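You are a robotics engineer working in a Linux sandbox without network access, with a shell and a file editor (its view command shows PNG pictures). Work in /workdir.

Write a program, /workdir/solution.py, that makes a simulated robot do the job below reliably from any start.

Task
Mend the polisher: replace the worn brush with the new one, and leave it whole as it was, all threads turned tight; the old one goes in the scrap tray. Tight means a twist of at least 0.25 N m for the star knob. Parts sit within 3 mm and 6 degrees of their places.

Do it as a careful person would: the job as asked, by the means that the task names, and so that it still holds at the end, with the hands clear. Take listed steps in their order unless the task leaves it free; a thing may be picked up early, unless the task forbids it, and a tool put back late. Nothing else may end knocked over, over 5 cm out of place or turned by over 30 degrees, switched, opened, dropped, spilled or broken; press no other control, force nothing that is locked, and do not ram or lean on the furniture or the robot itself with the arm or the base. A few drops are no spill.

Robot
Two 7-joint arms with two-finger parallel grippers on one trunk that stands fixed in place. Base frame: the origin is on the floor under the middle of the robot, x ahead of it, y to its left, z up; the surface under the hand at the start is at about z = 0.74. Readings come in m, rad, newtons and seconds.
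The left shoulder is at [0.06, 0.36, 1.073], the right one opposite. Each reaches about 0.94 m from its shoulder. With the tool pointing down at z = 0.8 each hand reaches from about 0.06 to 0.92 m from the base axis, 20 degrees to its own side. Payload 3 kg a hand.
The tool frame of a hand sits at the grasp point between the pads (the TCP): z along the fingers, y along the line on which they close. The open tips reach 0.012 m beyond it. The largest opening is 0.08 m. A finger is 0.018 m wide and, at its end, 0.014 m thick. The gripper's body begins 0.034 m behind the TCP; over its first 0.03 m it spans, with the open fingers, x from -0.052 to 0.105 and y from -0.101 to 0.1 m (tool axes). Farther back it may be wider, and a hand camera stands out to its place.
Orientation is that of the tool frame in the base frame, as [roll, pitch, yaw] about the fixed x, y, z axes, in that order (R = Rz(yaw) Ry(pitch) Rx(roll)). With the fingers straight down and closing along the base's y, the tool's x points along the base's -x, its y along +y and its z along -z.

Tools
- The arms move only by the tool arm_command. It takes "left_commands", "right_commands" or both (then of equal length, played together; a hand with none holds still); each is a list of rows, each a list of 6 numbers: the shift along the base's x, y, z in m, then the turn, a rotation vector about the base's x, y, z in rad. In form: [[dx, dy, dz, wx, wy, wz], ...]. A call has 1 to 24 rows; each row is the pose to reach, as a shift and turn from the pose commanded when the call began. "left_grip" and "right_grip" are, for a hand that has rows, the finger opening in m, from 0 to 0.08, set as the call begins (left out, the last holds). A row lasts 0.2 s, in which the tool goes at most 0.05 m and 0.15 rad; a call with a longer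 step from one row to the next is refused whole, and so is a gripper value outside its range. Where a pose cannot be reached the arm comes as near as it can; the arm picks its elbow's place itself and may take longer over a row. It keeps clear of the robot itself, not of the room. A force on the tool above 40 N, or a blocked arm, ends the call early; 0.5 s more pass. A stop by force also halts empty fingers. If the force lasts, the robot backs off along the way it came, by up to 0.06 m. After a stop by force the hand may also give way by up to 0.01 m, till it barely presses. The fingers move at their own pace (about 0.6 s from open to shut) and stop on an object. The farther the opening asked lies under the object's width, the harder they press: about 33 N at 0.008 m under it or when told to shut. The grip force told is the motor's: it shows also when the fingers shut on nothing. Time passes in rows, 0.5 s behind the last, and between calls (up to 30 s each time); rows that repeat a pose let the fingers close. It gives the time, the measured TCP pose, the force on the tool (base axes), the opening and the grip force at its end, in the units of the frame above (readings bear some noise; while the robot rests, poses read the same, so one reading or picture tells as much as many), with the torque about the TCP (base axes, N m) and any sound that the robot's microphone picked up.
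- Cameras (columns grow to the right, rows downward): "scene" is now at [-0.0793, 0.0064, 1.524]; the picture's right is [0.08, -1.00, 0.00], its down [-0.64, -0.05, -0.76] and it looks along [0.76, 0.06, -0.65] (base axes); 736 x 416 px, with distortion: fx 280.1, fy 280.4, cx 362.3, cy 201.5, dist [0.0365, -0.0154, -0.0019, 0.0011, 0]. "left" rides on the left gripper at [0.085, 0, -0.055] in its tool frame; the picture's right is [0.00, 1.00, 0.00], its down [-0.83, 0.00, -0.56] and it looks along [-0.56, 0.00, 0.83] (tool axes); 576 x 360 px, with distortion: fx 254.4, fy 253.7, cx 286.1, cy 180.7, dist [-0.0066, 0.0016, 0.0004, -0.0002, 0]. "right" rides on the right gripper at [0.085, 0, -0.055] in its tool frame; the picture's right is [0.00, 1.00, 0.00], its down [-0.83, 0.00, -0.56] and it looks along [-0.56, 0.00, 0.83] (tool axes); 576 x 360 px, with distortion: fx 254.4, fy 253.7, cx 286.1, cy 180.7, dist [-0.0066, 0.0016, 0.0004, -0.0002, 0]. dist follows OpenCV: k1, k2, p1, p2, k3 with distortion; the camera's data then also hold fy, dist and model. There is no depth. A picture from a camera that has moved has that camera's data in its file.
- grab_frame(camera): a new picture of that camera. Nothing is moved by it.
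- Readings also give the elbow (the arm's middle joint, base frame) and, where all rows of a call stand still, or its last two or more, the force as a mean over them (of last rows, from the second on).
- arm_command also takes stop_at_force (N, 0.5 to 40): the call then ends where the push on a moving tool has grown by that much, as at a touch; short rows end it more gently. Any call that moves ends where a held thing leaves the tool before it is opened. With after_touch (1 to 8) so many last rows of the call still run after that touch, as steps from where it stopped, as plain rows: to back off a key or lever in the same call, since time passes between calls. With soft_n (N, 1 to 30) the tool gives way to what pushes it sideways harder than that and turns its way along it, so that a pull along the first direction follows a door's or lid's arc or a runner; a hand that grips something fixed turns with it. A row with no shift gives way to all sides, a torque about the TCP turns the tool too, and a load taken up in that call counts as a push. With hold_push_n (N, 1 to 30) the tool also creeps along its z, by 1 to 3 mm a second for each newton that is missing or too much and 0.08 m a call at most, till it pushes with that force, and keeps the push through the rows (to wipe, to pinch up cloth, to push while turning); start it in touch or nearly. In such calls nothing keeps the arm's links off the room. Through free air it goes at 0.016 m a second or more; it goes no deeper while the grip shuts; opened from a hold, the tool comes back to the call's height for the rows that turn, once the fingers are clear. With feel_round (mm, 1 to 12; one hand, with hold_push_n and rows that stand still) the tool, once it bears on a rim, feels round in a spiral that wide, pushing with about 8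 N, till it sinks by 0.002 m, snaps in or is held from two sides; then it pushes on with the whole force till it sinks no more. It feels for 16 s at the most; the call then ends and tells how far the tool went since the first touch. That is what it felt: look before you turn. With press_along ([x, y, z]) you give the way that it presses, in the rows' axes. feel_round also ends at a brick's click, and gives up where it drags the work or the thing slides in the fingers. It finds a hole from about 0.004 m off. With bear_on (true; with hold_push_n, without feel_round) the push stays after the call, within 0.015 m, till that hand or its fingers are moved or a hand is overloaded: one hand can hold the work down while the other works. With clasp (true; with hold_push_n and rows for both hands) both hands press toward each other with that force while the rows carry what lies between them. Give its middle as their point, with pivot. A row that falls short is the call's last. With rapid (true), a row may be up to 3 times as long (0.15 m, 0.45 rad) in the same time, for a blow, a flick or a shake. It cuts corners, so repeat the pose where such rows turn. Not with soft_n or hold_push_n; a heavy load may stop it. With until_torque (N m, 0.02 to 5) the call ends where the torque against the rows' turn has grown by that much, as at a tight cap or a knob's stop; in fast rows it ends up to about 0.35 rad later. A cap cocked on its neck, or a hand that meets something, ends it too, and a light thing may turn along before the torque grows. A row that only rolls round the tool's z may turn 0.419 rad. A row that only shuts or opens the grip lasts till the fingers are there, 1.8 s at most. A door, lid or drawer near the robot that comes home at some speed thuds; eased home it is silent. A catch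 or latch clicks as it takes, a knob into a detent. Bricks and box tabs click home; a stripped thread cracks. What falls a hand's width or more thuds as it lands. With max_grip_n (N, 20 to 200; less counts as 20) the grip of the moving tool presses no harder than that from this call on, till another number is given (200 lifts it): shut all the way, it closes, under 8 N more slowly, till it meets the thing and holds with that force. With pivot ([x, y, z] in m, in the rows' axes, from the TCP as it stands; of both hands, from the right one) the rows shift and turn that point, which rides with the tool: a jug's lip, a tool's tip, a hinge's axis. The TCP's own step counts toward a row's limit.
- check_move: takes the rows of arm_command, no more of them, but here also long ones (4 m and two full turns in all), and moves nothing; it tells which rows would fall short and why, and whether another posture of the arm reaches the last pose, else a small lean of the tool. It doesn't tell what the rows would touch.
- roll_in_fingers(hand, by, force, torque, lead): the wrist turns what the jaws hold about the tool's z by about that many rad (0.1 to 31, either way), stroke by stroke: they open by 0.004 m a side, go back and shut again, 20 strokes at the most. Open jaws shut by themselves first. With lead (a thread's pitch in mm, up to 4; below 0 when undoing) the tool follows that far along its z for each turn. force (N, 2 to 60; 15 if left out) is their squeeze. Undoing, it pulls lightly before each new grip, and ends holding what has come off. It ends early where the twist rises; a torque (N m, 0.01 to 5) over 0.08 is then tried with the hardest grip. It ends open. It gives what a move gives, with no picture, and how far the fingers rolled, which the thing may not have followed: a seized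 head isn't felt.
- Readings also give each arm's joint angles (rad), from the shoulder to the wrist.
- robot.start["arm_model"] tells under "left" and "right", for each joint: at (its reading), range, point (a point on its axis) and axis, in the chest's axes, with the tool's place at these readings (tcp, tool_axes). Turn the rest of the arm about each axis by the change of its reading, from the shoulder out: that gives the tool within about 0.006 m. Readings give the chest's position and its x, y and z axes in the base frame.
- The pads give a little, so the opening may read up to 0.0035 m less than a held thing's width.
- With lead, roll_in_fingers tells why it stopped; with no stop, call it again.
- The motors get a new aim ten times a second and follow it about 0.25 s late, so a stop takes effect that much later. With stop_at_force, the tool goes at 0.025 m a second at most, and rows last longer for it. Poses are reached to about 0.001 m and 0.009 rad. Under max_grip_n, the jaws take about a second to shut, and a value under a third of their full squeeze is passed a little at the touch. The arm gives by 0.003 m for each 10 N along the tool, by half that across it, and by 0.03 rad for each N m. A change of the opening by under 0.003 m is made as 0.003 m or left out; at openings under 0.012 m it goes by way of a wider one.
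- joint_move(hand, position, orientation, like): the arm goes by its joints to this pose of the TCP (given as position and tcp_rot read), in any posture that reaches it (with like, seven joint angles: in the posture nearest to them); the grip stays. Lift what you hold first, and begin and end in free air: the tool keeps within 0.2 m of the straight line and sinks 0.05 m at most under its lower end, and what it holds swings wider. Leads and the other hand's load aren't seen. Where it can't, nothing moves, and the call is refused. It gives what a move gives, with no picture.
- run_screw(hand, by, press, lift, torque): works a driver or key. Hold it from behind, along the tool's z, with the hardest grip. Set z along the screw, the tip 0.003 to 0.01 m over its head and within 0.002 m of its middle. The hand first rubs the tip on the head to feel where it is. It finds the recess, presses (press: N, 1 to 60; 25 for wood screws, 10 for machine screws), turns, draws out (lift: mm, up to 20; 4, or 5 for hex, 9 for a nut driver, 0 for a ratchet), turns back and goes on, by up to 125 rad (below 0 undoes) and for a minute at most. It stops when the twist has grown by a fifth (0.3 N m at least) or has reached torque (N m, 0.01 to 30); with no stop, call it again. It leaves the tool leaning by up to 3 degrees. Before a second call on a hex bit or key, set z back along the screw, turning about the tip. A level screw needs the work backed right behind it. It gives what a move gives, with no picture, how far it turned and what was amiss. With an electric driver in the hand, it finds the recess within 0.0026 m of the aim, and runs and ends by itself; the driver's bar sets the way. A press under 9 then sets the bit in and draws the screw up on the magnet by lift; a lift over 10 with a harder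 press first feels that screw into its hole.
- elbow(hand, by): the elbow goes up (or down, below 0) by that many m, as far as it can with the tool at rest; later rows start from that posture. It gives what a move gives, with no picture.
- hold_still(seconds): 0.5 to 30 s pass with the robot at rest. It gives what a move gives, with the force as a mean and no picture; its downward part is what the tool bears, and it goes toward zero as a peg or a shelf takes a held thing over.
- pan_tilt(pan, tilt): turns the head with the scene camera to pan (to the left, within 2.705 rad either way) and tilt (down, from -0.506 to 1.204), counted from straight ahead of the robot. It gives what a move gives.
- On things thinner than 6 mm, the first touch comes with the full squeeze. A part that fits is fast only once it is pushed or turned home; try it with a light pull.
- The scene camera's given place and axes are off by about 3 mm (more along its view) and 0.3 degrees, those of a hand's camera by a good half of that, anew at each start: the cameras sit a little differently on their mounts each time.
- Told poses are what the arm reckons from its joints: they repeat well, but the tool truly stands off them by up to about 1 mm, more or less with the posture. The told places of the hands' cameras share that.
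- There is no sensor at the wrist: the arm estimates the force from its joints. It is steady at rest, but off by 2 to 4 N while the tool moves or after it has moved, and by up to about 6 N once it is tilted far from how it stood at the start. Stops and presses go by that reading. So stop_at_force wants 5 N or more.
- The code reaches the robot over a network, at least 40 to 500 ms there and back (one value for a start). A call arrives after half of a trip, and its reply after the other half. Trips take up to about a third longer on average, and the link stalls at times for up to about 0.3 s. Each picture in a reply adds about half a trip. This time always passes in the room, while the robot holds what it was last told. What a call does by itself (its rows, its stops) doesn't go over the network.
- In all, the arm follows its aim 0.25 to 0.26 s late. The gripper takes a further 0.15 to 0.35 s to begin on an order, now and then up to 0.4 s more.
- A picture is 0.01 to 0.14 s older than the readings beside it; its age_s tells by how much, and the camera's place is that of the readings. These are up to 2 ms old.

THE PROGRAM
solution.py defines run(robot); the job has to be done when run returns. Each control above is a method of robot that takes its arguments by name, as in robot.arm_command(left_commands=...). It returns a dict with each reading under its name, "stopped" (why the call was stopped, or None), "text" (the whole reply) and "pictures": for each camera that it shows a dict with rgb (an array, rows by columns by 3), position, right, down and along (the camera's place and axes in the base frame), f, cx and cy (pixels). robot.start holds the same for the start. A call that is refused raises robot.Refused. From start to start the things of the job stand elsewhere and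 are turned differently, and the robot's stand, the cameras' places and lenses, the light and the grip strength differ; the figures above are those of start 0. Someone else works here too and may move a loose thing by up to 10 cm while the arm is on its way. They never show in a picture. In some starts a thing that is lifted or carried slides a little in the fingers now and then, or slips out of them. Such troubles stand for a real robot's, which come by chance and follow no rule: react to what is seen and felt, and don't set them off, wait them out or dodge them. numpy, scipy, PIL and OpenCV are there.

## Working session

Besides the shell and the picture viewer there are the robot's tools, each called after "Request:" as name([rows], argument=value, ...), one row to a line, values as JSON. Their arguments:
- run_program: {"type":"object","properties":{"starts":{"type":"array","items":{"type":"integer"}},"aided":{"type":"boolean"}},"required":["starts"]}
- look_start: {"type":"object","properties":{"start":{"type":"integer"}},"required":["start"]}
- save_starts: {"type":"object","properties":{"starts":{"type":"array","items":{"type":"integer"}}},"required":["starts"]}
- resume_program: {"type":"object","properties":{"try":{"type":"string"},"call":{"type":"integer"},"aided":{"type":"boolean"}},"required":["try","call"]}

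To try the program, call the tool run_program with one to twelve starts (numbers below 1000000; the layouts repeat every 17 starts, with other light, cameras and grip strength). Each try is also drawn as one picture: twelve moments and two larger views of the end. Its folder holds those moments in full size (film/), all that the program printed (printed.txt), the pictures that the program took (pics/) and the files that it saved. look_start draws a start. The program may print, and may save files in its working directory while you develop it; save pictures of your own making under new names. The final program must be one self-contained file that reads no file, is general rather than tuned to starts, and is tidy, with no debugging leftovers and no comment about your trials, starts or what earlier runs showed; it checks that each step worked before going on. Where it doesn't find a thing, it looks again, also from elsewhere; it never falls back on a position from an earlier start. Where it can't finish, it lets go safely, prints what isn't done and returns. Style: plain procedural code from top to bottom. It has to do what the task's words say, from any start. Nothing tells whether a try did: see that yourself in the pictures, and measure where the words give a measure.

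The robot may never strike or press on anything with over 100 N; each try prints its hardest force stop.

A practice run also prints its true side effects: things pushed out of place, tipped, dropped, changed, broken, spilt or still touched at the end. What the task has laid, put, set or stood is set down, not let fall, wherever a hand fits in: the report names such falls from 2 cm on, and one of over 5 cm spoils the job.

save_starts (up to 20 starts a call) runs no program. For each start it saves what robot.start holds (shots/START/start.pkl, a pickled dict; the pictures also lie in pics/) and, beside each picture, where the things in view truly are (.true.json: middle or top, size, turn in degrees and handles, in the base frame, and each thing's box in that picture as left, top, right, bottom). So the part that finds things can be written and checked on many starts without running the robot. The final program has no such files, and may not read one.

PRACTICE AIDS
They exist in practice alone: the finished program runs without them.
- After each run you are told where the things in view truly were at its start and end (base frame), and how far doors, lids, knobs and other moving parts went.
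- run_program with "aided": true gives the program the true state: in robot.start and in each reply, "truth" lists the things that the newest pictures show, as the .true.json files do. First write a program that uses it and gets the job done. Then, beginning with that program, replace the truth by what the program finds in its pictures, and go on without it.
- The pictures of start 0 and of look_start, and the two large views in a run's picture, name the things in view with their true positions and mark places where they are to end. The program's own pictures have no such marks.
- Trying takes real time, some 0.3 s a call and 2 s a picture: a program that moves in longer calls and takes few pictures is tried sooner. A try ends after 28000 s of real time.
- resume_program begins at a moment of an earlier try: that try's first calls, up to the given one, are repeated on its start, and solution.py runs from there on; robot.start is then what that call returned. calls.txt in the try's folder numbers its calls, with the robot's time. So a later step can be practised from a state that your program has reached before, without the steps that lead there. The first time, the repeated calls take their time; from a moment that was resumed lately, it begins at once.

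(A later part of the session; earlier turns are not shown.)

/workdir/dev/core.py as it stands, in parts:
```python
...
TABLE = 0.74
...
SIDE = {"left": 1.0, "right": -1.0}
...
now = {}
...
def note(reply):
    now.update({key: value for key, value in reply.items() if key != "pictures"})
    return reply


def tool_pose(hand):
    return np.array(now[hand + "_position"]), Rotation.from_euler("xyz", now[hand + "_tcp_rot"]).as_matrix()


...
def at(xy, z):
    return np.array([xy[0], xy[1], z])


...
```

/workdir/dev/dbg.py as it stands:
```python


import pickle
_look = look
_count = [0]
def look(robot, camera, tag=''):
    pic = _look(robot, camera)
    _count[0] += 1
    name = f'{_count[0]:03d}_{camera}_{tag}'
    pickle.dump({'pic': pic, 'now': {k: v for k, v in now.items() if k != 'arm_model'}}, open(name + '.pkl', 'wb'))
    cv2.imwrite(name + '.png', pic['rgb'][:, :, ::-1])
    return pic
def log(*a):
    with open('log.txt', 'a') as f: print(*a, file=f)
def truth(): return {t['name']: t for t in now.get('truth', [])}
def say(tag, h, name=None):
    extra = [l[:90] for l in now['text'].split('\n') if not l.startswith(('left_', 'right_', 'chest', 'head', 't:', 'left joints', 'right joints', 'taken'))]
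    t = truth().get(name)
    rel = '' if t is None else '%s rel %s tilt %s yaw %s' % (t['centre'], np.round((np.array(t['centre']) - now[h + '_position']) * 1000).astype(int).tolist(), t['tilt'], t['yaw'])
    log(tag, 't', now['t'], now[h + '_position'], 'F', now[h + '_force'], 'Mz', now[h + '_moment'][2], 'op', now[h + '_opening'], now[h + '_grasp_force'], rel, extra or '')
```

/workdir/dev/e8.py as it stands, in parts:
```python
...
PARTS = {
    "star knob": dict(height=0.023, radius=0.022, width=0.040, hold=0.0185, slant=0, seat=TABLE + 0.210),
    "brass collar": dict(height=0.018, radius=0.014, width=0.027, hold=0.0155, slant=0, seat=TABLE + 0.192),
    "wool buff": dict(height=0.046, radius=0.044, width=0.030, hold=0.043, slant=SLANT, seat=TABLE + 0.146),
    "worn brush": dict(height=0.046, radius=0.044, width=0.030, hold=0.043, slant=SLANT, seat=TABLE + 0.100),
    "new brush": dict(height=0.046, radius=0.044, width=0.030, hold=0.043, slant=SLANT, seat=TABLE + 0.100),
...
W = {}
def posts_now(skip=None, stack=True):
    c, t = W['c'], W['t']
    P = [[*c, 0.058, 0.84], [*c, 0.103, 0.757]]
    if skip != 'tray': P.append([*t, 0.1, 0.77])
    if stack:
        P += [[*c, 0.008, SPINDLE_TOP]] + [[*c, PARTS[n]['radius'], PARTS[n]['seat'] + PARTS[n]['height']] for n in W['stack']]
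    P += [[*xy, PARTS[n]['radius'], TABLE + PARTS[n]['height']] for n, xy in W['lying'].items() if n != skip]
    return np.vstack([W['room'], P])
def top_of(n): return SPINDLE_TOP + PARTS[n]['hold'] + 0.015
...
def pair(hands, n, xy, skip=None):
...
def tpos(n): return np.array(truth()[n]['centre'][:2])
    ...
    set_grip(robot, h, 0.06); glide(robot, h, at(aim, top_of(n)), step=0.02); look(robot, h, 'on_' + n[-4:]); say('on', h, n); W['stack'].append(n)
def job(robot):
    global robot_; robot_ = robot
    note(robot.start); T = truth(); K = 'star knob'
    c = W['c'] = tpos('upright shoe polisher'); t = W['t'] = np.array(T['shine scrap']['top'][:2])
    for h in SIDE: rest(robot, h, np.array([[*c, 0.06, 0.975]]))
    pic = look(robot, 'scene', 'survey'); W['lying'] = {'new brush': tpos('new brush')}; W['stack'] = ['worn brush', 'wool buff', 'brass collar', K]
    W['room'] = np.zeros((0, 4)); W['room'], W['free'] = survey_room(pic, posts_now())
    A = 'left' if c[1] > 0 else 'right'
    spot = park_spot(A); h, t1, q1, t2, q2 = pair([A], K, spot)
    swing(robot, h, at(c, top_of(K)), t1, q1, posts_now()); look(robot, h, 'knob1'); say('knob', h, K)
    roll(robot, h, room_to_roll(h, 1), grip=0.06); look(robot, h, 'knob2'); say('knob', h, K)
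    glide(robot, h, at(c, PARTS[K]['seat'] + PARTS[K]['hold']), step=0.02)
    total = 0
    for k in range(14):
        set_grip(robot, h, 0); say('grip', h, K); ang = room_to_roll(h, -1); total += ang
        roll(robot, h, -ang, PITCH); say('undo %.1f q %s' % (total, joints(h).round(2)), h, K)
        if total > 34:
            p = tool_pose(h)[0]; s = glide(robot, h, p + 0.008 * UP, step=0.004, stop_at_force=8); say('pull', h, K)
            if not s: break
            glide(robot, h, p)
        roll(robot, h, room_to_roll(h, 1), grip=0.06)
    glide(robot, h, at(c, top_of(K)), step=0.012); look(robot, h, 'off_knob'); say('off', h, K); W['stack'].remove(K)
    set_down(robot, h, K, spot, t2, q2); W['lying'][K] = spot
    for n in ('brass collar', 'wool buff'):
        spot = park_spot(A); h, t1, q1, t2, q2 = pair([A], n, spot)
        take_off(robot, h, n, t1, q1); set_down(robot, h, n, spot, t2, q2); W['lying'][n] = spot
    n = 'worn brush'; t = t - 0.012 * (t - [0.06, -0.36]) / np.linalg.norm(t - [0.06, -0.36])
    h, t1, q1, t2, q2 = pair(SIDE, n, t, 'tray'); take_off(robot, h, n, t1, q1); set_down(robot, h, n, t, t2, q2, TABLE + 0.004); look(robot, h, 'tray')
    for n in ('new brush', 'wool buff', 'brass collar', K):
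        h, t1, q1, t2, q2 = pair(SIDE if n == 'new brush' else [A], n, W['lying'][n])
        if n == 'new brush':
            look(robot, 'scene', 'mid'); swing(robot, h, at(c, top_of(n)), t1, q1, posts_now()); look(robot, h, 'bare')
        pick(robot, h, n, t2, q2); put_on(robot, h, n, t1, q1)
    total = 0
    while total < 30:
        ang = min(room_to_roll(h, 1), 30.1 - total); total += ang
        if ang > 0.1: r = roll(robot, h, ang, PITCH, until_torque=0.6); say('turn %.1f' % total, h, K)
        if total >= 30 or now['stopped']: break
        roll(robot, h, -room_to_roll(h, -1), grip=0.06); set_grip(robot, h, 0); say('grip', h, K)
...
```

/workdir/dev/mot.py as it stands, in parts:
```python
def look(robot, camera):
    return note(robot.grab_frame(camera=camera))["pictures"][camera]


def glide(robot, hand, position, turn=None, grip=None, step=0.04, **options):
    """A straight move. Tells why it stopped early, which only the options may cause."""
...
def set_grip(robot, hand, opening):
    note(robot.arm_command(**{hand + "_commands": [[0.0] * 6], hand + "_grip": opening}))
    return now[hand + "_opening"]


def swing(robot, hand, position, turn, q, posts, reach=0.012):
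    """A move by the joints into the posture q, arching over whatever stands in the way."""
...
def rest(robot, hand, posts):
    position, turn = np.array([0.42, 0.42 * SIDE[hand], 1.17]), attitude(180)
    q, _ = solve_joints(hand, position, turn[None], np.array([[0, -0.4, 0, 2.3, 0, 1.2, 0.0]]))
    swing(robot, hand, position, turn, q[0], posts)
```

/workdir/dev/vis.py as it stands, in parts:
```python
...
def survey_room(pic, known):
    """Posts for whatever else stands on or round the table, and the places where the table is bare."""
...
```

```bash
cd /workdir; for s in 104 105 109 114 117; do echo == $s; grep -v '^ ' runs/009_start$s/log.txt | grep -E '^(off|carried|low|touch|lifted|brought|aim|enter|seat|picked|gripped|near|tighten)' | sed -E 's/F \[.*\] Mz [^ ]+ //; s/\[.stopped in row ([0-9]+).*/STOP \1/' | cut -c1-160; tail -n 3 runs/009_start$s/calls.txt | cut -c1-300; done
```

```text
== 104
off t 98.8 [0.5944, -0.0162, 0.9966] op 0.0386 37.7 [0.595, -0.016, 0.988] rel [1, 0, -9] tilt 0 yaw 50.0 
carried t 105.1 [0.3998, 0.0702, 0.9796] op 0.0382 36.8 [0.4, 0.069, 0.972] rel [0, -1, -8] tilt 0 yaw -113.0 
low t 107.2 [0.4001, 0.0692, 0.768] op 0.0382 36.3 [0.4, 0.068, 0.76] rel [0, -1, -8] tilt 0 yaw -113.0 
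touch t 109.3 [0.3996, 0.0705, 0.7591] op 0.0382 36.6 [0.4, 0.069, 0.752] rel [0, -1, -7] tilt 0 yaw -113.0 STOP 5
gripped t 119.9 [0.5941, -0.016, 0.9478] op 0.0272 37.4 [0.595, -0.016, 0.941] rel [1, 0, -7] tilt 0 yaw -121.0 
off t 122.0 [0.5951, -0.0161, 0.9935] op 0.0272 37.8 [0.596, -0.016, 0.987] rel [1, 0, -7] tilt 0 yaw -121.0 
carried t 125.3 [0.539, -0.2295, 0.9799] op 0.0272 37.8 [0.54, -0.23, 0.973] rel [1, -1, -7] tilt 0 yaw -138.0 
low t 128.2 [0.5413, -0.2301, 0.7653] op 0.0272 38.1 [0.542, -0.231, 0.759] rel [1, -1, -6] tilt 0 yaw -138.0 
touch t 130.3 [0.5408, -0.2302, 0.7557] op 0.0272 37.9 [0.542, -0.231, 0.749] rel [1, -1, -7] tilt 0 yaw -138.0 STOP 5
gripped t 140.9 [0.5951, -0.0168, 0.9286] op 0.031 38.1 [0.595, -0.016, 0.909] rel [0, 1, -20] tilt 0 yaw -121.0 
off t 143.8 [0.5946, -0.0164, 1.0211] op 0.031 38.1 [0.595, -0.015, 1.002] rel [0, 1, -19] tilt 0 yaw -121.0 
carried t 147.4 [0.3813, 0.2091, 0.9789] op 0.031 38.0 [0.381, 0.21, 0.959] rel [0, 1, -20] tilt 0 yaw -93.0 
low t 150.1 [0.3787, 0.2108, 0.7949] op 0.031 37.6 [0.378, 0.212, 0.775] rel [-1, 1, -20] tilt 0 yaw -93.0 
touch t 152.4 [0.3794, 0.21, 0.7825] op 0.031 37.8 [0.379, 0.211, 0.763] rel [0, 1, -19] tilt 0 yaw -93.0 STOP 6
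gripped t 162.5 [0.5941, -0.0148, 0.8824] op 0.0308 37.9 [0.595, -0.016, 0.863] rel [1, -1, -19] tilt 0 yaw -121.0 
off t 166.3 [0.595, -0.0157, 1.0211] op 0.0308 38.1 [0.596, -0.017, 1.002] rel [1, -1, -19] tilt 0 yaw -121.0 
carried t 170.1 [0.818, -0.1882, 0.9794] op 0.0308 38.0 [0.819, -0.19, 0.96] rel [1, -2, -19] tilt 0 yaw -171.0 
low t 172.1 [0.8183, -0.1887, 0.7979] op 0.0308 37.6 [0.819, -0.191, 0.778] rel [1, -2, -20] tilt 0 yaw -171.0 
touch t 174.5 [0.819, -0.1885, 0.7864] op 0.0308 38.1 [0.82, -0.19, 0.767] rel [1, -2, -19] tilt 0 yaw -171.0 STOP 7
near t 191.4 [0.6361, 0.2274, 0.8258] op 0.06 0.0 [0.636, 0.226, 0.763] rel [0, -1, -63] tilt 0 yaw -179.0 
picked t 194.8 [0.6358, 0.2262, 0.7831] op 0.0314 38.3 [0.636, 0.225, 0.763] rel [0, -1, -20] tilt 0 yaw -179.0 
lifted t 197.2 [0.6358, 0.2262, 0.9801] op 0.0314 38.2 [0.636, 0.225, 0.96] rel [0, -1, -20] tilt 0 yaw -179.0 
brought t 201.2 [0.595, -0.0149, 1.0214] op 0.0314 38.0 [0.595, -0.016, 1.001] rel [0, -1, -20] tilt 0 yaw 159.0 
aim off 2.0 [0.    0.001] t 203.4 [0.5953, -0.0137, 1.0096] op 0.0314 37.7 [0.595, -0.015, 0.989] rel [0, -1, -21] tilt 0 yaw 159.0 
enter depth 12.4 t 205.6 [0.5952, -0.0136, 0.9936] op 0.0314 38.0 [0.595, -0.015, 0.974] rel [0, -1, -20] tilt 1 yaw 159.0 
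seat t 212.3 [0.5951, -0.0154, 0.8831] op 0.0314 37.6 [0.595, -0.016, 0.863] rel [0, -1, -20] tilt 0 yaw 159.0 STOP 24
near t 225.0 [0.3789, 0.211, 0.8259] op 0.0599 0.2 [0.379, 0.211, 0.763] rel [0, 0, -63] tilt 0 yaw -93.0 
picked t 228.7 [0.3789, 0.2113, 0.7835] op 0.0312 37.9 [0.379, 0.211, 0.763] rel [0, 0, -20] tilt 0 yaw -93.0 
lifted t 231.1 [0.3788, 0.2114, 0.9802] op 0.0312 37.8 [0.38, 0.212, 0.96] rel [1, 1, -20] tilt 0 yaw -93.0 
brought t 234.3 [0.5943, -0.0142, 1.0212] op 0.0312 38.0 [0.595, -0.014, 1.001] rel [1, 0, -20] tilt 0 yaw -121.0 
aim off 2.0 [0.001 0.   ] t 236.6 [0.5953, -0.0163, 1.0101] op 0.0312 38.3 [0.596, -0.016, 0.989] rel [1, 0, -21] tilt 0 yaw -121.0 
enter depth 1.4 t 238.2 [0.5951, -0.0153, 1.0046] op 0.0312 38.3 [0.596, -0.015, 0.984] rel [1, 0, -21] tilt 0 yaw -121.0 STOP 5
aim off 0.0 [0. 0.] t 240.5 [0.5939, -0.0162, 1.0103] op 0.0312 37.5 [0.595, -0.016, 0.99] rel [1, 0, -20] tilt 0 yaw -121.0 
enter depth 11.8 t 242.6 [0.5941, -0.016, 0.9942] op 0.0312 38.0 [0.595, -0.016, 0.974] rel [1, 0, -20] tilt 0 yaw -121.0 
seat t 247.7 [0.5941, -0.0158, 0.9294] op 0.0312 38.1 [0.595, -0.016, 0.909] rel [1, 0, -20] tilt 0 yaw -121.0 STOP 15
near t 255.9 [0.5417, -0.2312, 0.7977] op 0.06 0.1 [0.542, -0.231, 0.749] rel [0, 0, -49] tilt 0 yaw -138.0 
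picked t 259.4 [0.5421, -0.2304, 0.7557] op 0.0276 37.7 [0.542, -0.231, 0.749] rel [0, -1, -7] tilt 0 yaw -138.0 
lifted t 261.8 [0.542, -0.2314, 0.9798] op 0.0276 37.9 [0.542, -0.232, 0.973] rel [0, -1, -7] tilt 1 yaw -137.0 
brought t 265.4 [0.5952, -0.0164, 0.9932] op 0.0276 38.3 [0.595, -0.017, 0.987] rel [0, -1, -6] tilt 1 yaw -120.0 
aim off 2.5 [-0.001 -0.001] t 267.6 [0.5938, -0.0169, 0.9826] op 0.0276 37.6 [0.594, -0.017, 0.976] rel [0, 0, -7] tilt 0 yaw -120.0 
enter depth 11.2 t 269.8 [0.5946, -0.016, 0.9673] op 0.0276 38.7 [0.594, -0.016, 0.961] rel [-1, 0, -6] tilt 0 yaw -120.0 
seat t 272.9 [0.5953, -0.0157, 0.9476] op 0.0276 37.5 [0.595, -0.016, 0.941] rel [0, 0, -7] tilt 0 yaw -120.0 STOP 6
near t 281.8 [0.4007, 0.0689, 0.8032] op 0.0604 0.0 [0.4, 0.069, 0.751] rel [-1, 0, -52] tilt 0 yaw -113.0 
picked t 285.6 [0.3999, 0.0687, 0.7582] op 0.0382 38.0 [0.401, 0.068, 0.752] rel [1, -1, -6] tilt 1 yaw -114.0 
159 285.6 s arm_command
160 285.8 s grab_frame
161 287.7 s arm_command
== 105
off t 90.8 [0.7177, 0.0937, 0.9965] op 0.0382 37.4 [0.718, 0.093, 0.989] rel [0, -1, -8] tilt 0 yaw 70.0 
carried t 95.7 [0.5598, -0.0503, 0.9794] op 0.0382 36.8 [0.56, -0.05, 0.97] rel [0, 0, -9] tilt 1 yaw -85.0 
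low t 97.7 [0.5596, -0.0498, 0.7694] op 0.0382 36.9 [0.56, -0.049, 0.76] rel [0, 1, -9] tilt 1 yaw -86.0 
touch t 99.6 [0.5604, -0.0498, 0.7609] op 0.0382 37.1 [0.56, -0.05, 0.752] rel [0, 0, -9] tilt 1 yaw -86.0 STOP 5
gripped t 109.1 [0.718, 0.093, 0.948] op 0.0264 36.4 [0.718, 0.094, 0.941] rel [0, 1, -7] tilt 0 yaw -76.0 
51 109.1 s arm_command
52 109.2 s grab_frame
53 110.9 s arm_command
== 109
off t 102.8 [0.7651, 0.0025, 0.9978] op 0.0389 34.0 [0.765, 0.002, 0.989] rel [0, 0, -9] tilt 0 yaw 111.0 
carried t 107.6 [0.5802, 0.1101, 0.9799] op 0.0384 32.5 [0.58, 0.11, 0.972] rel [0, 0, -8] tilt 0 yaw -8.0 
low t 109.8 [0.5795, 0.1096, 0.7685] op 0.0384 32.8 [0.579, 0.11, 0.76] rel [-1, 0, -8] tilt 0 yaw -8.0 
touch t 111.9 [0.58, 0.1095, 0.7595] op 0.0384 32.3 [0.58, 0.11, 0.752] rel [0, 1, -7] tilt 0 yaw -8.0 STOP 5
gripped t 123.4 [0.765, 0.0024, 0.948] op 0.0264 33.9 [0.765, 0.002, 0.941] rel [0, 0, -7] tilt 0 yaw -86.0 
off t 125.5 [0.7653, 0.0015, 0.9936] op 0.0264 34.0 [0.765, 0.001, 0.986] rel [0, 0, -8] tilt 0 yaw -86.0 
carried t 129.4 [0.5602, -0.0496, 0.9802] op 0.0264 34.5 [0.56, -0.049, 0.966] rel [0, 1, -14] tilt 0 yaw -99.0 
low t 131.6 [0.5596, -0.0502, 0.7652] op 0.0262 33.9 [0.559, -0.05, 0.751] rel [-1, 0, -14] tilt 0 yaw -99.0 
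touch t 133.2 [0.5599, -0.0503, 0.7631] op 0.0264 33.8 [0.56, -0.05, 0.749] rel [0, 0, -14] tilt 0 yaw -99.0 STOP 3
gripped t 143.8 [0.7655, 0.0025, 0.9297] op 0.0304 33.9 [0.765, 0.002, 0.909] rel [0, 0, -21] tilt 0 yaw -86.0 
off t 146.7 [0.7651, 0.002, 1.0208] op 0.0304 33.9 [0.765, 0.002, 1.0] rel [0, 0, -21] tilt 0 yaw -86.0 
carried t 150.8 [0.5999, 0.249, 0.9795] op 0.0304 33.9 [0.6, 0.249, 0.959] rel [0, 0, -21] tilt 0 yaw -40.0 
low t 153.5 [0.5999, 0.2511, 0.7943] op 0.0303 32.7 [0.6, 0.251, 0.773] rel [0, 0, -21] tilt 0 yaw -43.0 
touch t 155.3 [0.5997, 0.2512, 0.7892] op 0.0303 32.8 [0.6, 0.251, 0.768] rel [0, 0, -21] tilt 0 yaw -43.0 STOP 3
gripped t 170.7 [0.7646, 0.0015, 0.8829] op 0.0308 33.6 [0.765, 0.002, 0.863] rel [0, 0, -20] tilt 0 yaw -86.0 
80 170.7 s arm_command
81 171.0 s grab_frame
82 172.9 s arm_command
== 114
off t 93.7 [0.6909, 0.1637, 0.9971] op 0.0389 41.7 [0.69, 0.163, 0.989] rel [-1, -1, -8] tilt 0 yaw 58.0 
carried t 97.8 [0.5002, 0.0706, 0.9799] op 0.0389 42.2 [0.499, 0.071, 0.972] rel [-1, 0, -8] tilt 1 yaw -38.0 
low t 99.9 [0.4998, 0.0694, 0.7686] op 0.0389 41.8 [0.499, 0.07, 0.761] rel [-1, 1, -8] tilt 1 yaw -39.0 
touch t 102.2 [0.4999, 0.0693, 0.7593] op 0.0389 41.8 [0.499, 0.07, 0.752] rel [-1, 1, -7] tilt 0 yaw -39.0 STOP 6
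gripped t 112.8 [0.6902, 0.1642, 0.9473] op 0.0264 41.9 [0.691, 0.164, 0.941] rel [1, 0, -6] tilt 1 yaw -87.0 
off t 114.9 [0.691, 0.1642, 0.9939] op 0.0264 42.0 [0.692, 0.164, 0.988] rel [1, 0, -6] tilt 1 yaw -87.0 
carried t 118.3 [0.5797, 0.3502, 0.9794] op 0.0264 42.0 [0.581, 0.35, 0.973] rel [1, 0, -6] tilt 1 yaw -71.0 
low t 120.5 [0.5801, 0.3498, 0.7656] op 0.0264 41.7 [0.581, 0.35, 0.759] rel [1, 0, -7] tilt 1 yaw -72.0 
touch t 122.9 [0.5808, 0.3494, 0.7551] op 0.0264 41.9 [0.581, 0.349, 0.749] rel [0, 0, -6] tilt 0 yaw -72.0 STOP 7
gripped t 133.8 [0.6909, 0.1642, 0.9295] op 0.0314 42.4 [0.691, 0.164, 0.909] rel [0, 0, -20] tilt 0 yaw -95.0 
off t 136.8 [0.6915, 0.165, 1.0203] op 0.0314 42.0 [0.692, 0.165, 1.0] rel [0, 0, -20] tilt 0 yaw -95.0 
carried t 140.9 [0.5407, -0.0693, 0.9801] op 0.0314 42.0 [0.541, -0.069, 0.96] rel [0, 0, -20] tilt 0 yaw -135.0 
low t 142.9 [0.5393, -0.0702, 0.7931] op 0.0314 42.4 [0.539, -0.07, 0.773] rel [0, 0, -20] tilt 0 yaw -134.0 
touch t 145.1 [0.5401, -0.0702, 0.7832] op 0.0314 41.8 [0.54, -0.07, 0.763] rel [0, 0, -20] tilt 0 yaw -134.0 STOP 6
gripped t 161.3 [0.6917, 0.1637, 0.8828] op 0.031 41.8 [0.691, 0.164, 0.863] rel [-1, 0, -20] tilt 0 yaw -94.0 
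off t 165.0 [0.6911, 0.1639, 1.0211] op 0.031 41.8 [0.691, 0.164, 1.001] rel [0, 0, -20] tilt 0 yaw -94.0 
carried t 168.2 [0.7177, -0.2509, 0.98] op 0.031 41.8 [0.717, -0.251, 0.96] rel [-1, 0, -20] tilt 0 yaw -94.0 
low t 170.1 [0.7187, -0.2489, 0.7967] op 0.031 42.1 [0.718, -0.249, 0.777] rel [-1, 0, -20] tilt 0 yaw -94.0 
touch t 172.2 [0.7191, -0.2493, 0.7866] op 0.031 42.2 [0.718, -0.249, 0.767] rel [-1, 0, -20] tilt 0 yaw -94.0 STOP 5
near t 184.5 [0.6949, -0.0127, 0.8256] op 0.0601 0.1 [0.695, -0.012, 0.763] rel [0, 1, -63] tilt 0 yaw 9.0 
picked t 188.6 [0.6944, -0.0118, 0.7838] op 0.0304 41.4 [0.695, -0.013, 0.763] rel [1, -1, -21] tilt 0 yaw 10.0 
lifted t 190.9 [0.6956, -0.0114, 0.9803] op 0.0304 42.2 [0.695, -0.013, 0.959] rel [-1, -2, -21] tilt 0 yaw 9.0 
brought t 193.3 [0.6915, 0.1638, 1.0212] op 0.0304 41.6 [0.69, 0.163, 1.0] rel [-2, -1, -21] tilt 0 yaw -9.0 
aim off 2.5 [0.    0.003] t 194.8 [0.6914, 0.1683, 1.0093] op 0.0304 42.6 [0.691, 0.167, 0.988] rel [0, -1, -21] tilt 0 yaw -10.0 
enter depth 1.6 t 196.7 [0.6921, 0.166, 1.0044] op 0.0304 42.9 [0.692, 0.165, 0.983] rel [0, -1, -21] tilt 1 yaw -10.0 STOP 6
aim off 0.0 [0. 0.] t 199.0 [0.6913, 0.1651, 1.0099] op 0.0304 42.0 [0.691, 0.164, 0.989] rel [0, -1, -21] tilt 0 yaw -9.0 
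enter depth 11.5 t 201.3 [0.6915, 0.1649, 0.9945] op 0.0304 41.9 [0.691, 0.164, 0.973] rel [-1, -1, -22] tilt 0 yaw -9.0 
seat t 207.9 [0.692, 0.1652, 0.884] op 0.0304 42.7 [0.691, 0.164, 0.863] rel [-1, -1, -21] tilt 0 yaw -9.0 STOP 24
near t 221.1 [0.5407, -0.0699, 0.8259] op 0.0601 0.1 [0.54, -0.07, 0.763] rel [-1, 0, -63] tilt 0 yaw -134.0 
picked t 224.8 [0.5395, -0.0701, 0.7832] op 0.0304 42.1 [0.54, -0.07, 0.763] rel [1, 0, -20] tilt 0 yaw -134.0 
lifted t 227.1 [0.5398, -0.0693, 0.9797] op 0.0304 42.0 [0.54, -0.069, 0.959] rel [0, 0, -21] tilt 0 yaw -135.0 
brought t 229.8 [0.6912, 0.1652, 1.0206] op 0.0304 41.6 [0.691, 0.165, 1.001] rel [0, 0, -20] tilt 0 yaw -110.0 
aim off 2.5 [0.    0.002] t 231.2 [0.6912, 0.1654, 1.0108] op 0.0304 42.3 [0.691, 0.166, 0.991] rel [0, 1, -20] tilt 0 yaw -110.0 
enter depth 1.2 t 232.9 [0.6911, 0.1653, 1.0048] op 0.0304 41.6 [0.691, 0.165, 0.985] rel [0, 0, -20] tilt 0 yaw -110.0 STOP 5
aim off 0.0 [ 0.    -0.001] t 235.2 [0.6908, 0.1632, 1.0101] op 0.0304 42.3 [0.691, 0.163, 0.99] rel [0, 0, -20] tilt 0 yaw -110.0 
enter depth 12.1 t 237.4 [0.6912, 0.1641, 0.9939] op 0.0304 41.8 [0.691, 0.164, 0.974] rel [0, 0, -20] tilt 0 yaw -110.0 
seat t 242.3 [0.6909, 0.1636, 0.9294] op 0.0304 42.0 [0.691, 0.164, 0.909] rel [0, 0, -20] tilt 0 yaw -110.0 STOP 15
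near t 250.4 [0.581, 0.3501, 0.7974] op 0.0601 0.0 [0.634, 0.424, 0.749] rel [53, 74, -48] tilt 0 yaw -70.0 
near t 252.4 [0.6338, 0.4246, 0.7979] op 0.0601 0.2 [0.634, 0.424, 0.749] rel [0, -1, -49] tilt 0 yaw -70.0 
picked t 255.9 [0.6338, 0.4235, 0.7562] op 0.0274 41.8 [0.634, 0.424, 0.749] rel [0, 1, -7] tilt 0 yaw -70.0 
lifted t 258.4 [0.6339, 0.4242, 0.9805] op 0.0274 42.3 [0.634, 0.425, 0.973] rel [0, 1, -8] tilt 0 yaw -70.0 
brought t 261.1 [0.6912, 0.1637, 0.9935] op 0.0274 42.1 [0.692, 0.164, 0.986] rel [1, 0, -8] tilt 0 yaw -86.0 
aim off 3.0 [-0.004  0.001] t 262.7 [0.6867, 0.1641, 0.9826] op 0.0274 41.9 [0.687, 0.165, 0.975] rel [0, 1, -8] tilt 0 yaw -86.0 
enter depth -0.7 t 264.4 [0.688, 0.1647, 0.9792] op 0.0274 41.9 [0.689, 0.165, 0.972] rel [1, 0, -7] tilt 0 yaw -86.0 STOP 5
aim off 0.0 [0. 0.] t 266.6 [0.6904, 0.1631, 0.9831] op 0.0274 41.8 [0.691, 0.164, 0.976] rel [1, 1, -7] tilt 0 yaw -86.0 
enter depth 12.6 t 268.7 [0.6908, 0.164, 0.9659] op 0.0274 42.0 [0.691, 0.165, 0.959] rel [0, 1, -7] tilt 0 yaw -86.0 
seat t 271.8 [0.6902, 0.1636, 0.9479] op 0.0274 42.1 [0.691, 0.164, 0.941] rel [1, 0, -7] tilt 0 yaw -86.0 STOP 6
near t 280.5 [0.4992, 0.07, 0.8038] op 0.0604 0.0 [0.499, 0.07, 0.751] rel [0, 0, -53] tilt 0 yaw -39.0 
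picked t 284.3 [0.4989, 0.0704, 0.7585] op 0.0389 42.3 [0.499, 0.07, 0.752] rel [0, 0, -6] tilt 0 yaw -39.0 
lifted t 286.7 [0.4987, 0.0699, 0.981] op 0.0389 41.9 [0.499, 0.07, 0.974] rel [0, 0, -7] tilt 0 yaw -39.0 
brought t 289.8 [0.6911, 0.1641, 0.9957] op 0.0389 41.9 [0.691, 0.164, 0.989] rel [0, 0, -7] tilt 0 yaw -23.0 
aim off 2.5 [0.    0.003] t 291.3 [0.6909, 0.1665, 0.9861] op 0.0389 41.9 [0.691, 0.167, 0.979] rel [0, 1, -7] tilt 0 yaw -23.0 
enter depth 4.4 t 293.2 [0.6909, 0.1641, 0.9771] op 0.0389 42.1 [0.691, 0.164, 0.97] rel [0, 0, -7] tilt 0 yaw -22.0 STOP 6
tighten t 416.7 [0.6904, 0.1638, 0.9694] op 0.0584 0.1 [0.69, 0.165, 0.961] rel [0, 1, -8] tilt 0 yaw 77.0 ['fingers rolled: 11.938', 'strokes: 7', 'stopped: th
197 418.3 s grab_frame
198 421.2 s joint_move
199 421.5 s grab_frame
== 117
off t 87.7 [0.7741, -0.1627, 0.9966] op 0.0387 30.2 [0.774, -0.163, 0.989] rel [0, 0, -8] tilt 0 yaw 110.0 
carried t 93.2 [0.5603, -0.1699, 0.9805] op 0.0381 29.6 [0.561, -0.17, 0.968] rel [1, 0, -13] tilt 0 yaw -54.0 
low t 95.2 [0.5594, -0.17, 0.7673] op 0.0381 30.2 [0.56, -0.17, 0.755] rel [1, 0, -12] tilt 0 yaw -54.0 
42 95.2 s arm_command
43 95.2 s grab_frame
44 96.5 s arm_command
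```

View /workdir/runs/009_start104/film.png

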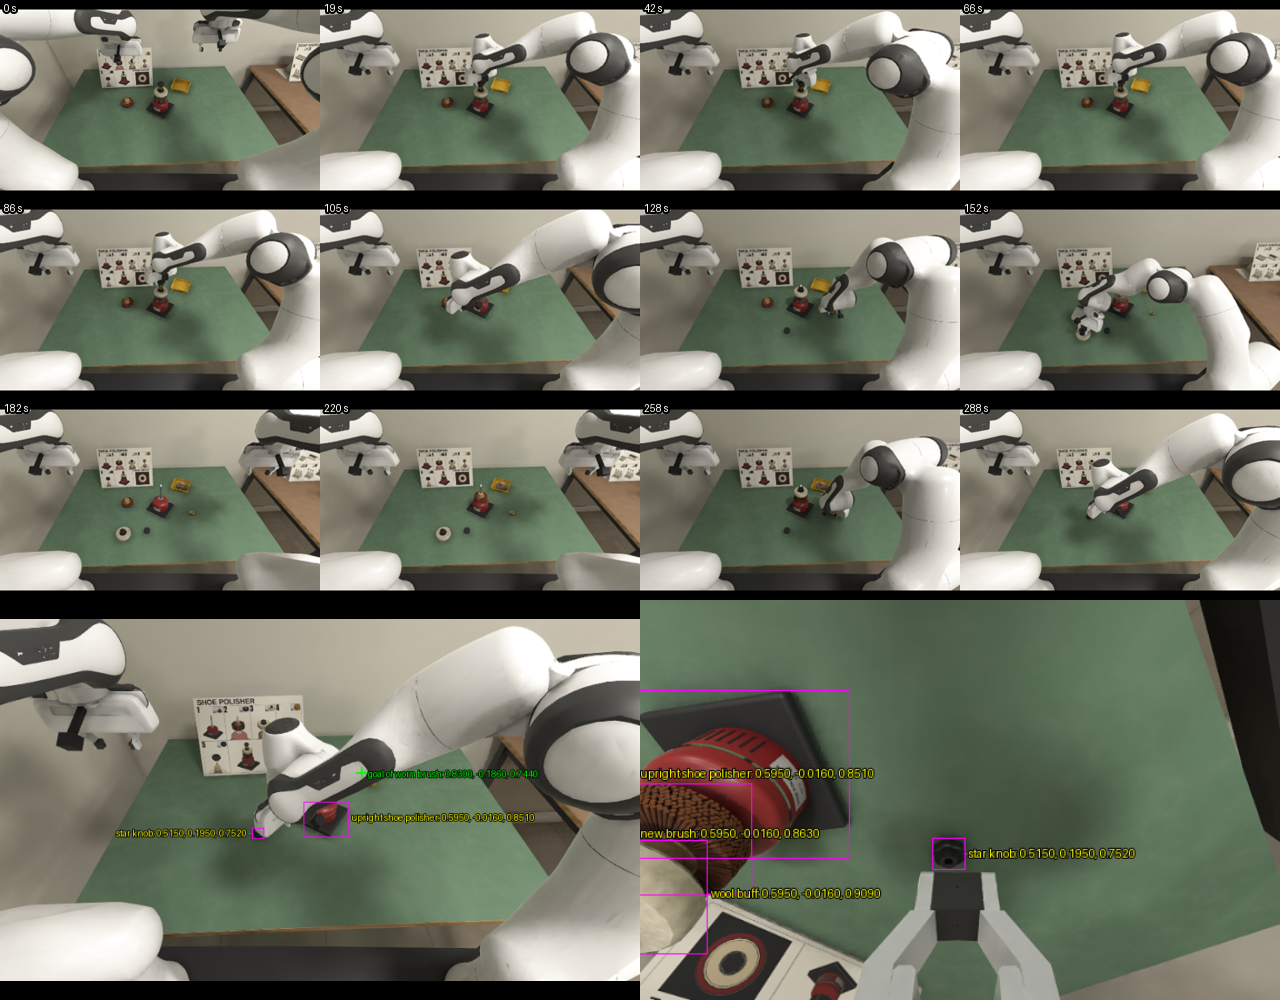

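```bash
cd /workdir; ls runs/009_start104/film runs/009_start104/pics | head -60; cat runs/009_start104/printed.txt; cat tmp/v.py
```

```text
runs/009_start104/film:
00_0s.png
01_19s.png
02_42s.png
03_66s.png
04_86s.png
05_105s.png
06_128s.png
07_152s.png
08_182s.png
09_220s.png
10_258s.png
11_288s.png

runs/009_start104/pics:
000_left.json
000_left.png
000_right.json
000_right.png
000_scene.json
000_scene.png
003_scene.json
003_scene.png
005_right.json
005_right.png
008_right.json
008_right.png
053_right.json
053_right.png
058_right.json
058_right.png
065_right.json
065_right.png
069_right.json
069_right.png
071_right.json
071_right.png
076_right.json
076_right.png
082_right.json
082_right.png
085_right.json
085_right.png
087_right.json
087_right.png
092_right.json
092_right.png
098_right.json
098_right.png
102_right.json
102_right.png
104_right.json
104_right.png
109_right.json
109_right.png
113_right.json
113_right.png
116_scene.json
116_scene.png
118_left.json
FAILED Failed('stopped in row 6 (right hand): the held thing left the tool; the commanded pose is now the measured one')
import cv2,sys,numpy as np
# v.py out scale cols files...
out,s,cols=sys.argv[1],float(sys.argv[2]),int(sys.argv[3])
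ims=[]
for f in sys.argv[4:]:
    crop=None
    if ':' in f: f,c=f.split(':'); crop=[int(x) for x in c.split(',')]
    i=cv2.imread(f)
    if crop: i=i[crop[1]:crop[3],crop[0]:crop[2]]
    i=cv2.resize(i,None,fx=s,fy=s,interpolation=cv2.INTER_CUBIC if s>1 else cv2.INTER_AREA)
    cv2.putText(i,f.split('/')[-1][:-4],(4,14),0,0.5,(0,0,255),1); ims.append(i)
H=max(i.shape[0] for i in ims);W=max(i.shape[1] for i in ims)
ims=[cv2.copyMakeBorder(i,0,H-i.shape[0],0,W-i.shape[1],0) for i in ims]
while len(ims)%cols: ims.append(np.zeros_like(ims[0]))
cv2.imwrite(out,np.vstack([np.hstack(ims[r:r+cols]) for r in range(0,len(ims),cols)]))
```

```bash
cd /workdir; python - <<'E'
s=open('dev/e8.py').read()
head=s[:s.index('def job(robot):')]
tail='''
def job(robot):
    global robot_; robot_ = robot
    note(robot.start); T = truth(); n = 'new brush'; p = PARTS[n]
    c = W['c'] = tpos('upright shoe polisher'); t = W['t'] = np.array(T['shine scrap']['top'][:2])
    for h in SIDE: rest(robot, h, np.array([[*c, 0.06, 0.975]]))
    pic = look(robot, 'scene', 'survey'); W['lying'] = {'new brush': tpos('new brush')}; W['stack'] = ['worn brush', 'wool buff', 'brass collar', 'star knob']
    W['room'] = np.zeros((0, 4)); W['room'], W['free'] = survey_room(pic, posts_now())
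    for k in range(9):
        h, t1, q1, t2, q2 = pair(SIDE, n, W['lying'][n])
        try:
            swing(robot, h, at(W['lying'][n], 0.98), t2, q2, posts_now()); set_grip(robot, h, 0.06)
            for j in range(3):
                xy = tpos(n); glide(robot, h, at(xy, TABLE + p['height'] + 0.04), t2)
                if np.linalg.norm(tpos(n) - xy) < 0.002: break
                say('moved', h, n)
            glide(robot, h, at(xy, TABLE + p['hold']), t2, step=0.02); set_grip(robot, h, 0); say('picked %d' % k, h, n)
            del W['lying'][n]; glide(robot, h, at(xy, 0.98), t2); say('lifted', h, n)
            swing(robot, h, at(c, top_of(n) + 0.03), t1, q1, posts_now(), p['hold'] + 0.005); say('brought', h, n)
            swing(robot, h, at(xy, 0.98), t2, q2, posts_now(), p['hold'] + 0.005); say('back', h, n)
            glide(robot, h, at(xy, TABLE + p['hold'] + 0.02), t2); glide(robot, h, at(xy, TABLE + p['hold'] - 0.008), step=0.004, stop_at_force=5)
            set_grip(robot, h, 0.06); glide(robot, h, at(xy, 0.98)); W['lying'][n] = xy
        except Failed as e:
            log('SLIP', e); log(now['text'][-300:]); say('slip', h, n); look(robot, h, 'slip'); note(robot.hold_still(seconds=2)); look(robot, h, 'slip'); look(robot, 'scene', 'slip'); say('rest', h, n)
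            if truth()[n]['tilt'] > 10: return
            W['lying'][n] = tpos(n); glide(robot, h, at(tool_pose(h)[0], max(tool_pose(h)[0][2], 0.98)))
def run(robot):
    try: job(robot)
    except Exception as e:
        import traceback; log(traceback.format_exc()); print('FAILED', repr(e)[:200])
'''
open('dev/e9.py','w').write(head+tail)
E
cat dev/core.py dev/vis.py dev/mot.py dev/dbg.py dev/e9.py > solution.py
```

```text
(no output)
```

Request:
run_program(starts=[104,105,109,117,120,121,123,124], aided=true)

```text
start 104: the program ran to its end; ended at 54 s after 32 calls; force stops 0; side effects: none; picture: runs/010_start104/film.png
truly, at the start (base frame, m): upright shoe polisher middle [0.595, -0.016, 0.851], turned -121.0 degrees; new brush middle [0.636, 0.226, 0.763], turned -179.0 degrees; wool buff middle [0.595, -0.016, 0.909], turned -121.0 degrees; brass collar middle [0.595, -0.016, 0.941], turned -121.0 degrees; star knob middle [0.595, -0.016, 0.961], turned -121.0 degrees; worn brush middle [0.595, -0.016, 0.863], turned -121.0 degrees; shine scrap top [0.83, -0.186, 0.744], turned -110.0 degrees; leaflet middle [0.921, 0.26, 0.873], turned -85.0 degrees
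truly, at the end (base frame, m): upright shoe polisher middle [0.595, -0.016, 0.851], turned -121.0 degrees; new brush middle [0.729, 0.038, 0.763], turned 108.0 degrees; wool buff middle [0.595, -0.016, 0.909], turned -121.0 degrees; brass collar middle [0.595, -0.016, 0.941], turned -121.0 degrees; star knob middle [0.595, -0.016, 0.961], turned -121.0 degrees; worn brush middle [0.595, -0.016, 0.863], turned -121.0 degrees; shine scrap top [0.83, -0.186, 0.744], turned -110.0 degrees; leaflet middle [0.921, 0.26, 0.873], turned -85.0 degrees
FAILED IndexError('tuple index out of range')

start 105: the program ran to its end; ended at 203 s after 128 calls; force stops 0; side effects: none; picture: runs/010_start105/film.png
truly, at the start (base frame, m): upright shoe polisher middle [0.718, 0.094, 0.851], turned -71.0 degrees; new brush middle [0.679, 0.288, 0.763], turned 32.0 degrees; wool buff middle [0.718, 0.094, 0.909], turned -71.0 degrees; brass collar middle [0.718, 0.094, 0.941], turned -71.0 degrees; star knob middle [0.718, 0.094, 0.961], turned -71.0 degrees; worn brush middle [0.718, 0.094, 0.863], turned -71.0 degrees; shine scrap top [0.892, -0.228, 0.744], turned -53.0 degrees
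truly, at the end (base frame, m): upright shoe polisher middle [0.718, 0.094, 0.851], turned -71.0 degrees; new brush middle [0.687, 0.286, 0.763], turned 46.0 degrees; wool buff middle [0.718, 0.094, 0.909], turned -71.0 degrees; brass collar middle [0.718, 0.094, 0.941], turned -71.0 degrees; star knob middle [0.718, 0.094, 0.961], turned -71.0 degrees; worn brush middle [0.718, 0.094, 0.863], turned -71.0 degrees; shine scrap top [0.892, -0.228, 0.744], turned -53.0 degrees; leaflet middle [0.976, 0.24, 0.873], turned -80.0 degrees

start 109: the program ran to its end; ended at 217 s after 128 calls; force stops 0; side effects: none; picture: runs/010_start109/film.png
truly, at the start (base frame, m): upright shoe polisher middle [0.765, 0.002, 0.851], turned -86.0 degrees; new brush middle [0.749, 0.206, 0.763], turned -179.0 degrees; wool buff middle [0.765, 0.002, 0.909], turned -86.0 degrees; brass collar middle [0.765, 0.002, 0.941], turned -86.0 degrees; star knob middle [0.765, 0.002, 0.961], turned -86.0 degrees; worn brush middle [0.765, 0.002, 0.863], turned -86.0 degrees; shine scrap top [0.715, -0.229, 0.744], turned -105.0 degrees
truly, at the end (base frame, m): upright shoe polisher middle [0.765, 0.002, 0.851], turned -86.0 degrees; new brush middle [0.743, 0.203, 0.763], turned 165.0 degrees; wool buff middle [0.765, 0.002, 0.909], turned -86.0 degrees; brass collar middle [0.765, 0.002, 0.941], turned -86.0 degrees; star knob middle [0.765, 0.002, 0.961], turned -86.0 degrees; worn brush middle [0.765, 0.002, 0.863], turned -86.0 degrees; shine scrap top [0.715, -0.229, 0.744], turned -105.0 degrees; leaflet middle [1.047, 0.171, 0.873], turned -73.0 degrees

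start 117: the program ran to its end; ended at 211 s after 129 calls; force stops 0; side effects: none; picture: runs/010_start117/film.png
truly, at the start (base frame, m): upright shoe polisher middle [0.774, -0.163, 0.851], turned -39.0 degrees; new brush middle [0.798, 0.053, 0.763], turned 85.0 degrees; wool buff middle [0.774, -0.163, 0.909], turned -39.0 degrees; brass collar middle [0.774, -0.163, 0.941], turned -39.0 degrees; star knob middle [0.774, -0.163, 0.961], turned -39.0 degrees; worn brush middle [0.774, -0.163, 0.863], turned -39.0 degrees; shine scrap top [0.716, -0.401, 0.744], turned -129.0 degrees
truly, at the end (base frame, m): upright shoe polisher middle [0.774, -0.163, 0.851], turned -39.0 degrees; new brush middle [0.798, 0.054, 0.763], turned 71.0 degrees; wool buff middle [0.774, -0.163, 0.909], turned -39.0 degrees; brass collar middle [0.774, -0.163, 0.941], turned -39.0 degrees; star knob middle [0.774, -0.163, 0.961], turned -39.0 degrees; worn brush middle [0.774, -0.163, 0.863], turned -39.0 degrees; shine scrap top [0.716, -0.401, 0.744], turned -129.0 degrees; leaflet middle [1.094, 0.033, 0.873], turned -103.0 degrees

start 120: the program ran to its end; ended at 226 s after 129 calls; force stops 0; side effects: none; picture: runs/010_start120/film.png
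truly, at the start (base frame, m): upright shoe polisher middle [0.669, -0.052, 0.851], turned -92.0 degrees; new brush middle [0.701, 0.145, 0.763], turned -148.0 degrees; wool buff middle [0.669, -0.052, 0.909], turned -92.0 degrees; brass collar middle [0.669, -0.052, 0.941], turned -92.0 degrees; star knob middle [0.669, -0.052, 0.961], turned -92.0 degrees; worn brush middle [0.669, -0.052, 0.863], turned -92.0 degrees; shine scrap top [0.721, -0.312, 0.744], turned -67.0 degrees; scrap tray middle [0.721, -0.312, 0.755], turned -67.0 degrees
truly, at the end (base frame, m): upright shoe polisher middle [0.669, -0.052, 0.851], turned -92.0 degrees; new brush middle [0.699, 0.149, 0.763], turned -148.0 degrees; wool buff middle [0.669, -0.052, 0.909], turned -92.0 degrees; brass collar middle [0.669, -0.052, 0.941], turned -92.0 degrees; star knob middle [0.669, -0.052, 0.961], turned -92.0 degrees; worn brush middle [0.669, -0.052, 0.863], turned -92.0 degrees; shine scrap top [0.721, -0.312, 0.744], turned -67.0 degrees; leaflet middle [0.93, 0.393, 0.873], turned -76.0 degrees

start 121: the program ran to its end; ended at 217 s after 125 calls; force stops 0; side effects: none; picture: runs/010_start121/film.png
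truly, at the start (base frame, m): upright shoe polisher middle [0.595, -0.016, 0.851], turned -121.0 degrees; new brush middle [0.636, 0.226, 0.763], turned -179.0 degrees; wool buff middle [0.595, -0.016, 0.909], turned -121.0 degrees; brass collar middle [0.595, -0.016, 0.941], turned -121.0 degrees; star knob middle [0.595, -0.016, 0.961], turned -121.0 degrees; worn brush middle [0.595, -0.016, 0.863], turned -121.0 degrees; shine scrap top [0.83, -0.186, 0.744], turned -110.0 degrees
truly, at the end (base frame, m): upright shoe polisher middle [0.595, -0.016, 0.851], turned -121.0 degrees; new brush middle [0.637, 0.222, 0.763], turned 169.0 degrees; wool buff middle [0.595, -0.016, 0.909], turned -121.0 degrees; brass collar middle [0.595, -0.016, 0.941], turned -121.0 degrees; star knob middle [0.595, -0.016, 0.961], turned -121.0 degrees; worn brush middle [0.595, -0.016, 0.863], turned -121.0 degrees; shine scrap top [0.83, -0.186, 0.744], turned -110.0 degrees; leaflet middle [0.921, 0.26, 0.873], turned -85.0 degrees

start 123: the program ran to its end; ended at 227 s after 129 calls; force stops 0; side effects: none; picture: runs/010_start123/film.png
truly, at the start (base frame, m): upright shoe polisher middle [0.74, 0.002, 0.851], turned -65.0 degrees; new brush middle [0.77, 0.325, 0.763], turned 113.0 degrees; wool buff middle [0.74, 0.002, 0.909], turned -65.0 degrees; brass collar middle [0.74, 0.002, 0.941], turned -65.0 degrees; star knob middle [0.74, 0.002, 0.961], turned -65.0 degrees; worn brush middle [0.74, 0.002, 0.863], turned -65.0 degrees; shine scrap top [0.903, -0.207, 0.744], turned -86.0 degrees
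truly, at the end (base frame, m): upright shoe polisher middle [0.74, 0.002, 0.851], turned -65.0 degrees; new brush middle [0.771, 0.327, 0.763], turned 116.0 degrees; wool buff middle [0.74, 0.002, 0.909], turned -65.0 degrees; brass collar middle [0.74, 0.002, 0.941], turned -65.0 degrees; star knob middle [0.74, 0.002, 0.961], turned -65.0 degrees; worn brush middle [0.74, 0.002, 0.863], turned -65.0 degrees; shine scrap top [0.903, -0.207, 0.744], turned -86.0 degrees; leaflet middle [1.056, 0.222, 0.873], turned -83.0 degrees

start 124: the program ran to its end; ended at 197 s after 125 calls; force stops 0; side effects: none; picture: runs/010_start124/film.png
truly, at the start (base frame, m): upright shoe polisher middle [0.71, -0.161, 0.851], turned -82.0 degrees; new brush middle [0.659, 0.013, 0.763], turned -110.0 degrees; wool buff middle [0.71, -0.161, 0.909], turned -82.0 degrees; brass collar middle [0.71, -0.161, 0.941], turned -82.0 degrees; star knob middle [0.71, -0.161, 0.961], turned -82.0 degrees; worn brush middle [0.71, -0.161, 0.863], turned -82.0 degrees; shine scrap top [0.764, -0.398, 0.744], turned -103.0 degrees; leaflet middle [0.98, 0.119, 0.873], turned -96.0 degrees
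truly, at the end (base frame, m): upright shoe polisher middle [0.71, -0.161, 0.851], turned -82.0 degrees; new brush middle [0.65, 0.025, 0.763], turned -101.0 degrees; wool buff middle [0.71, -0.161, 0.909], turned -82.0 degrees; brass collar middle [0.71, -0.161, 0.941], turned -82.0 degrees; worn brush middle [0.71, -0.161, 0.863], turned -82.0 degrees; shine scrap top [0.764, -0.398, 0.744], turned -103.0 degrees; leaflet middle [0.98, 0.119, 0.873], turned -96.0 degrees
```

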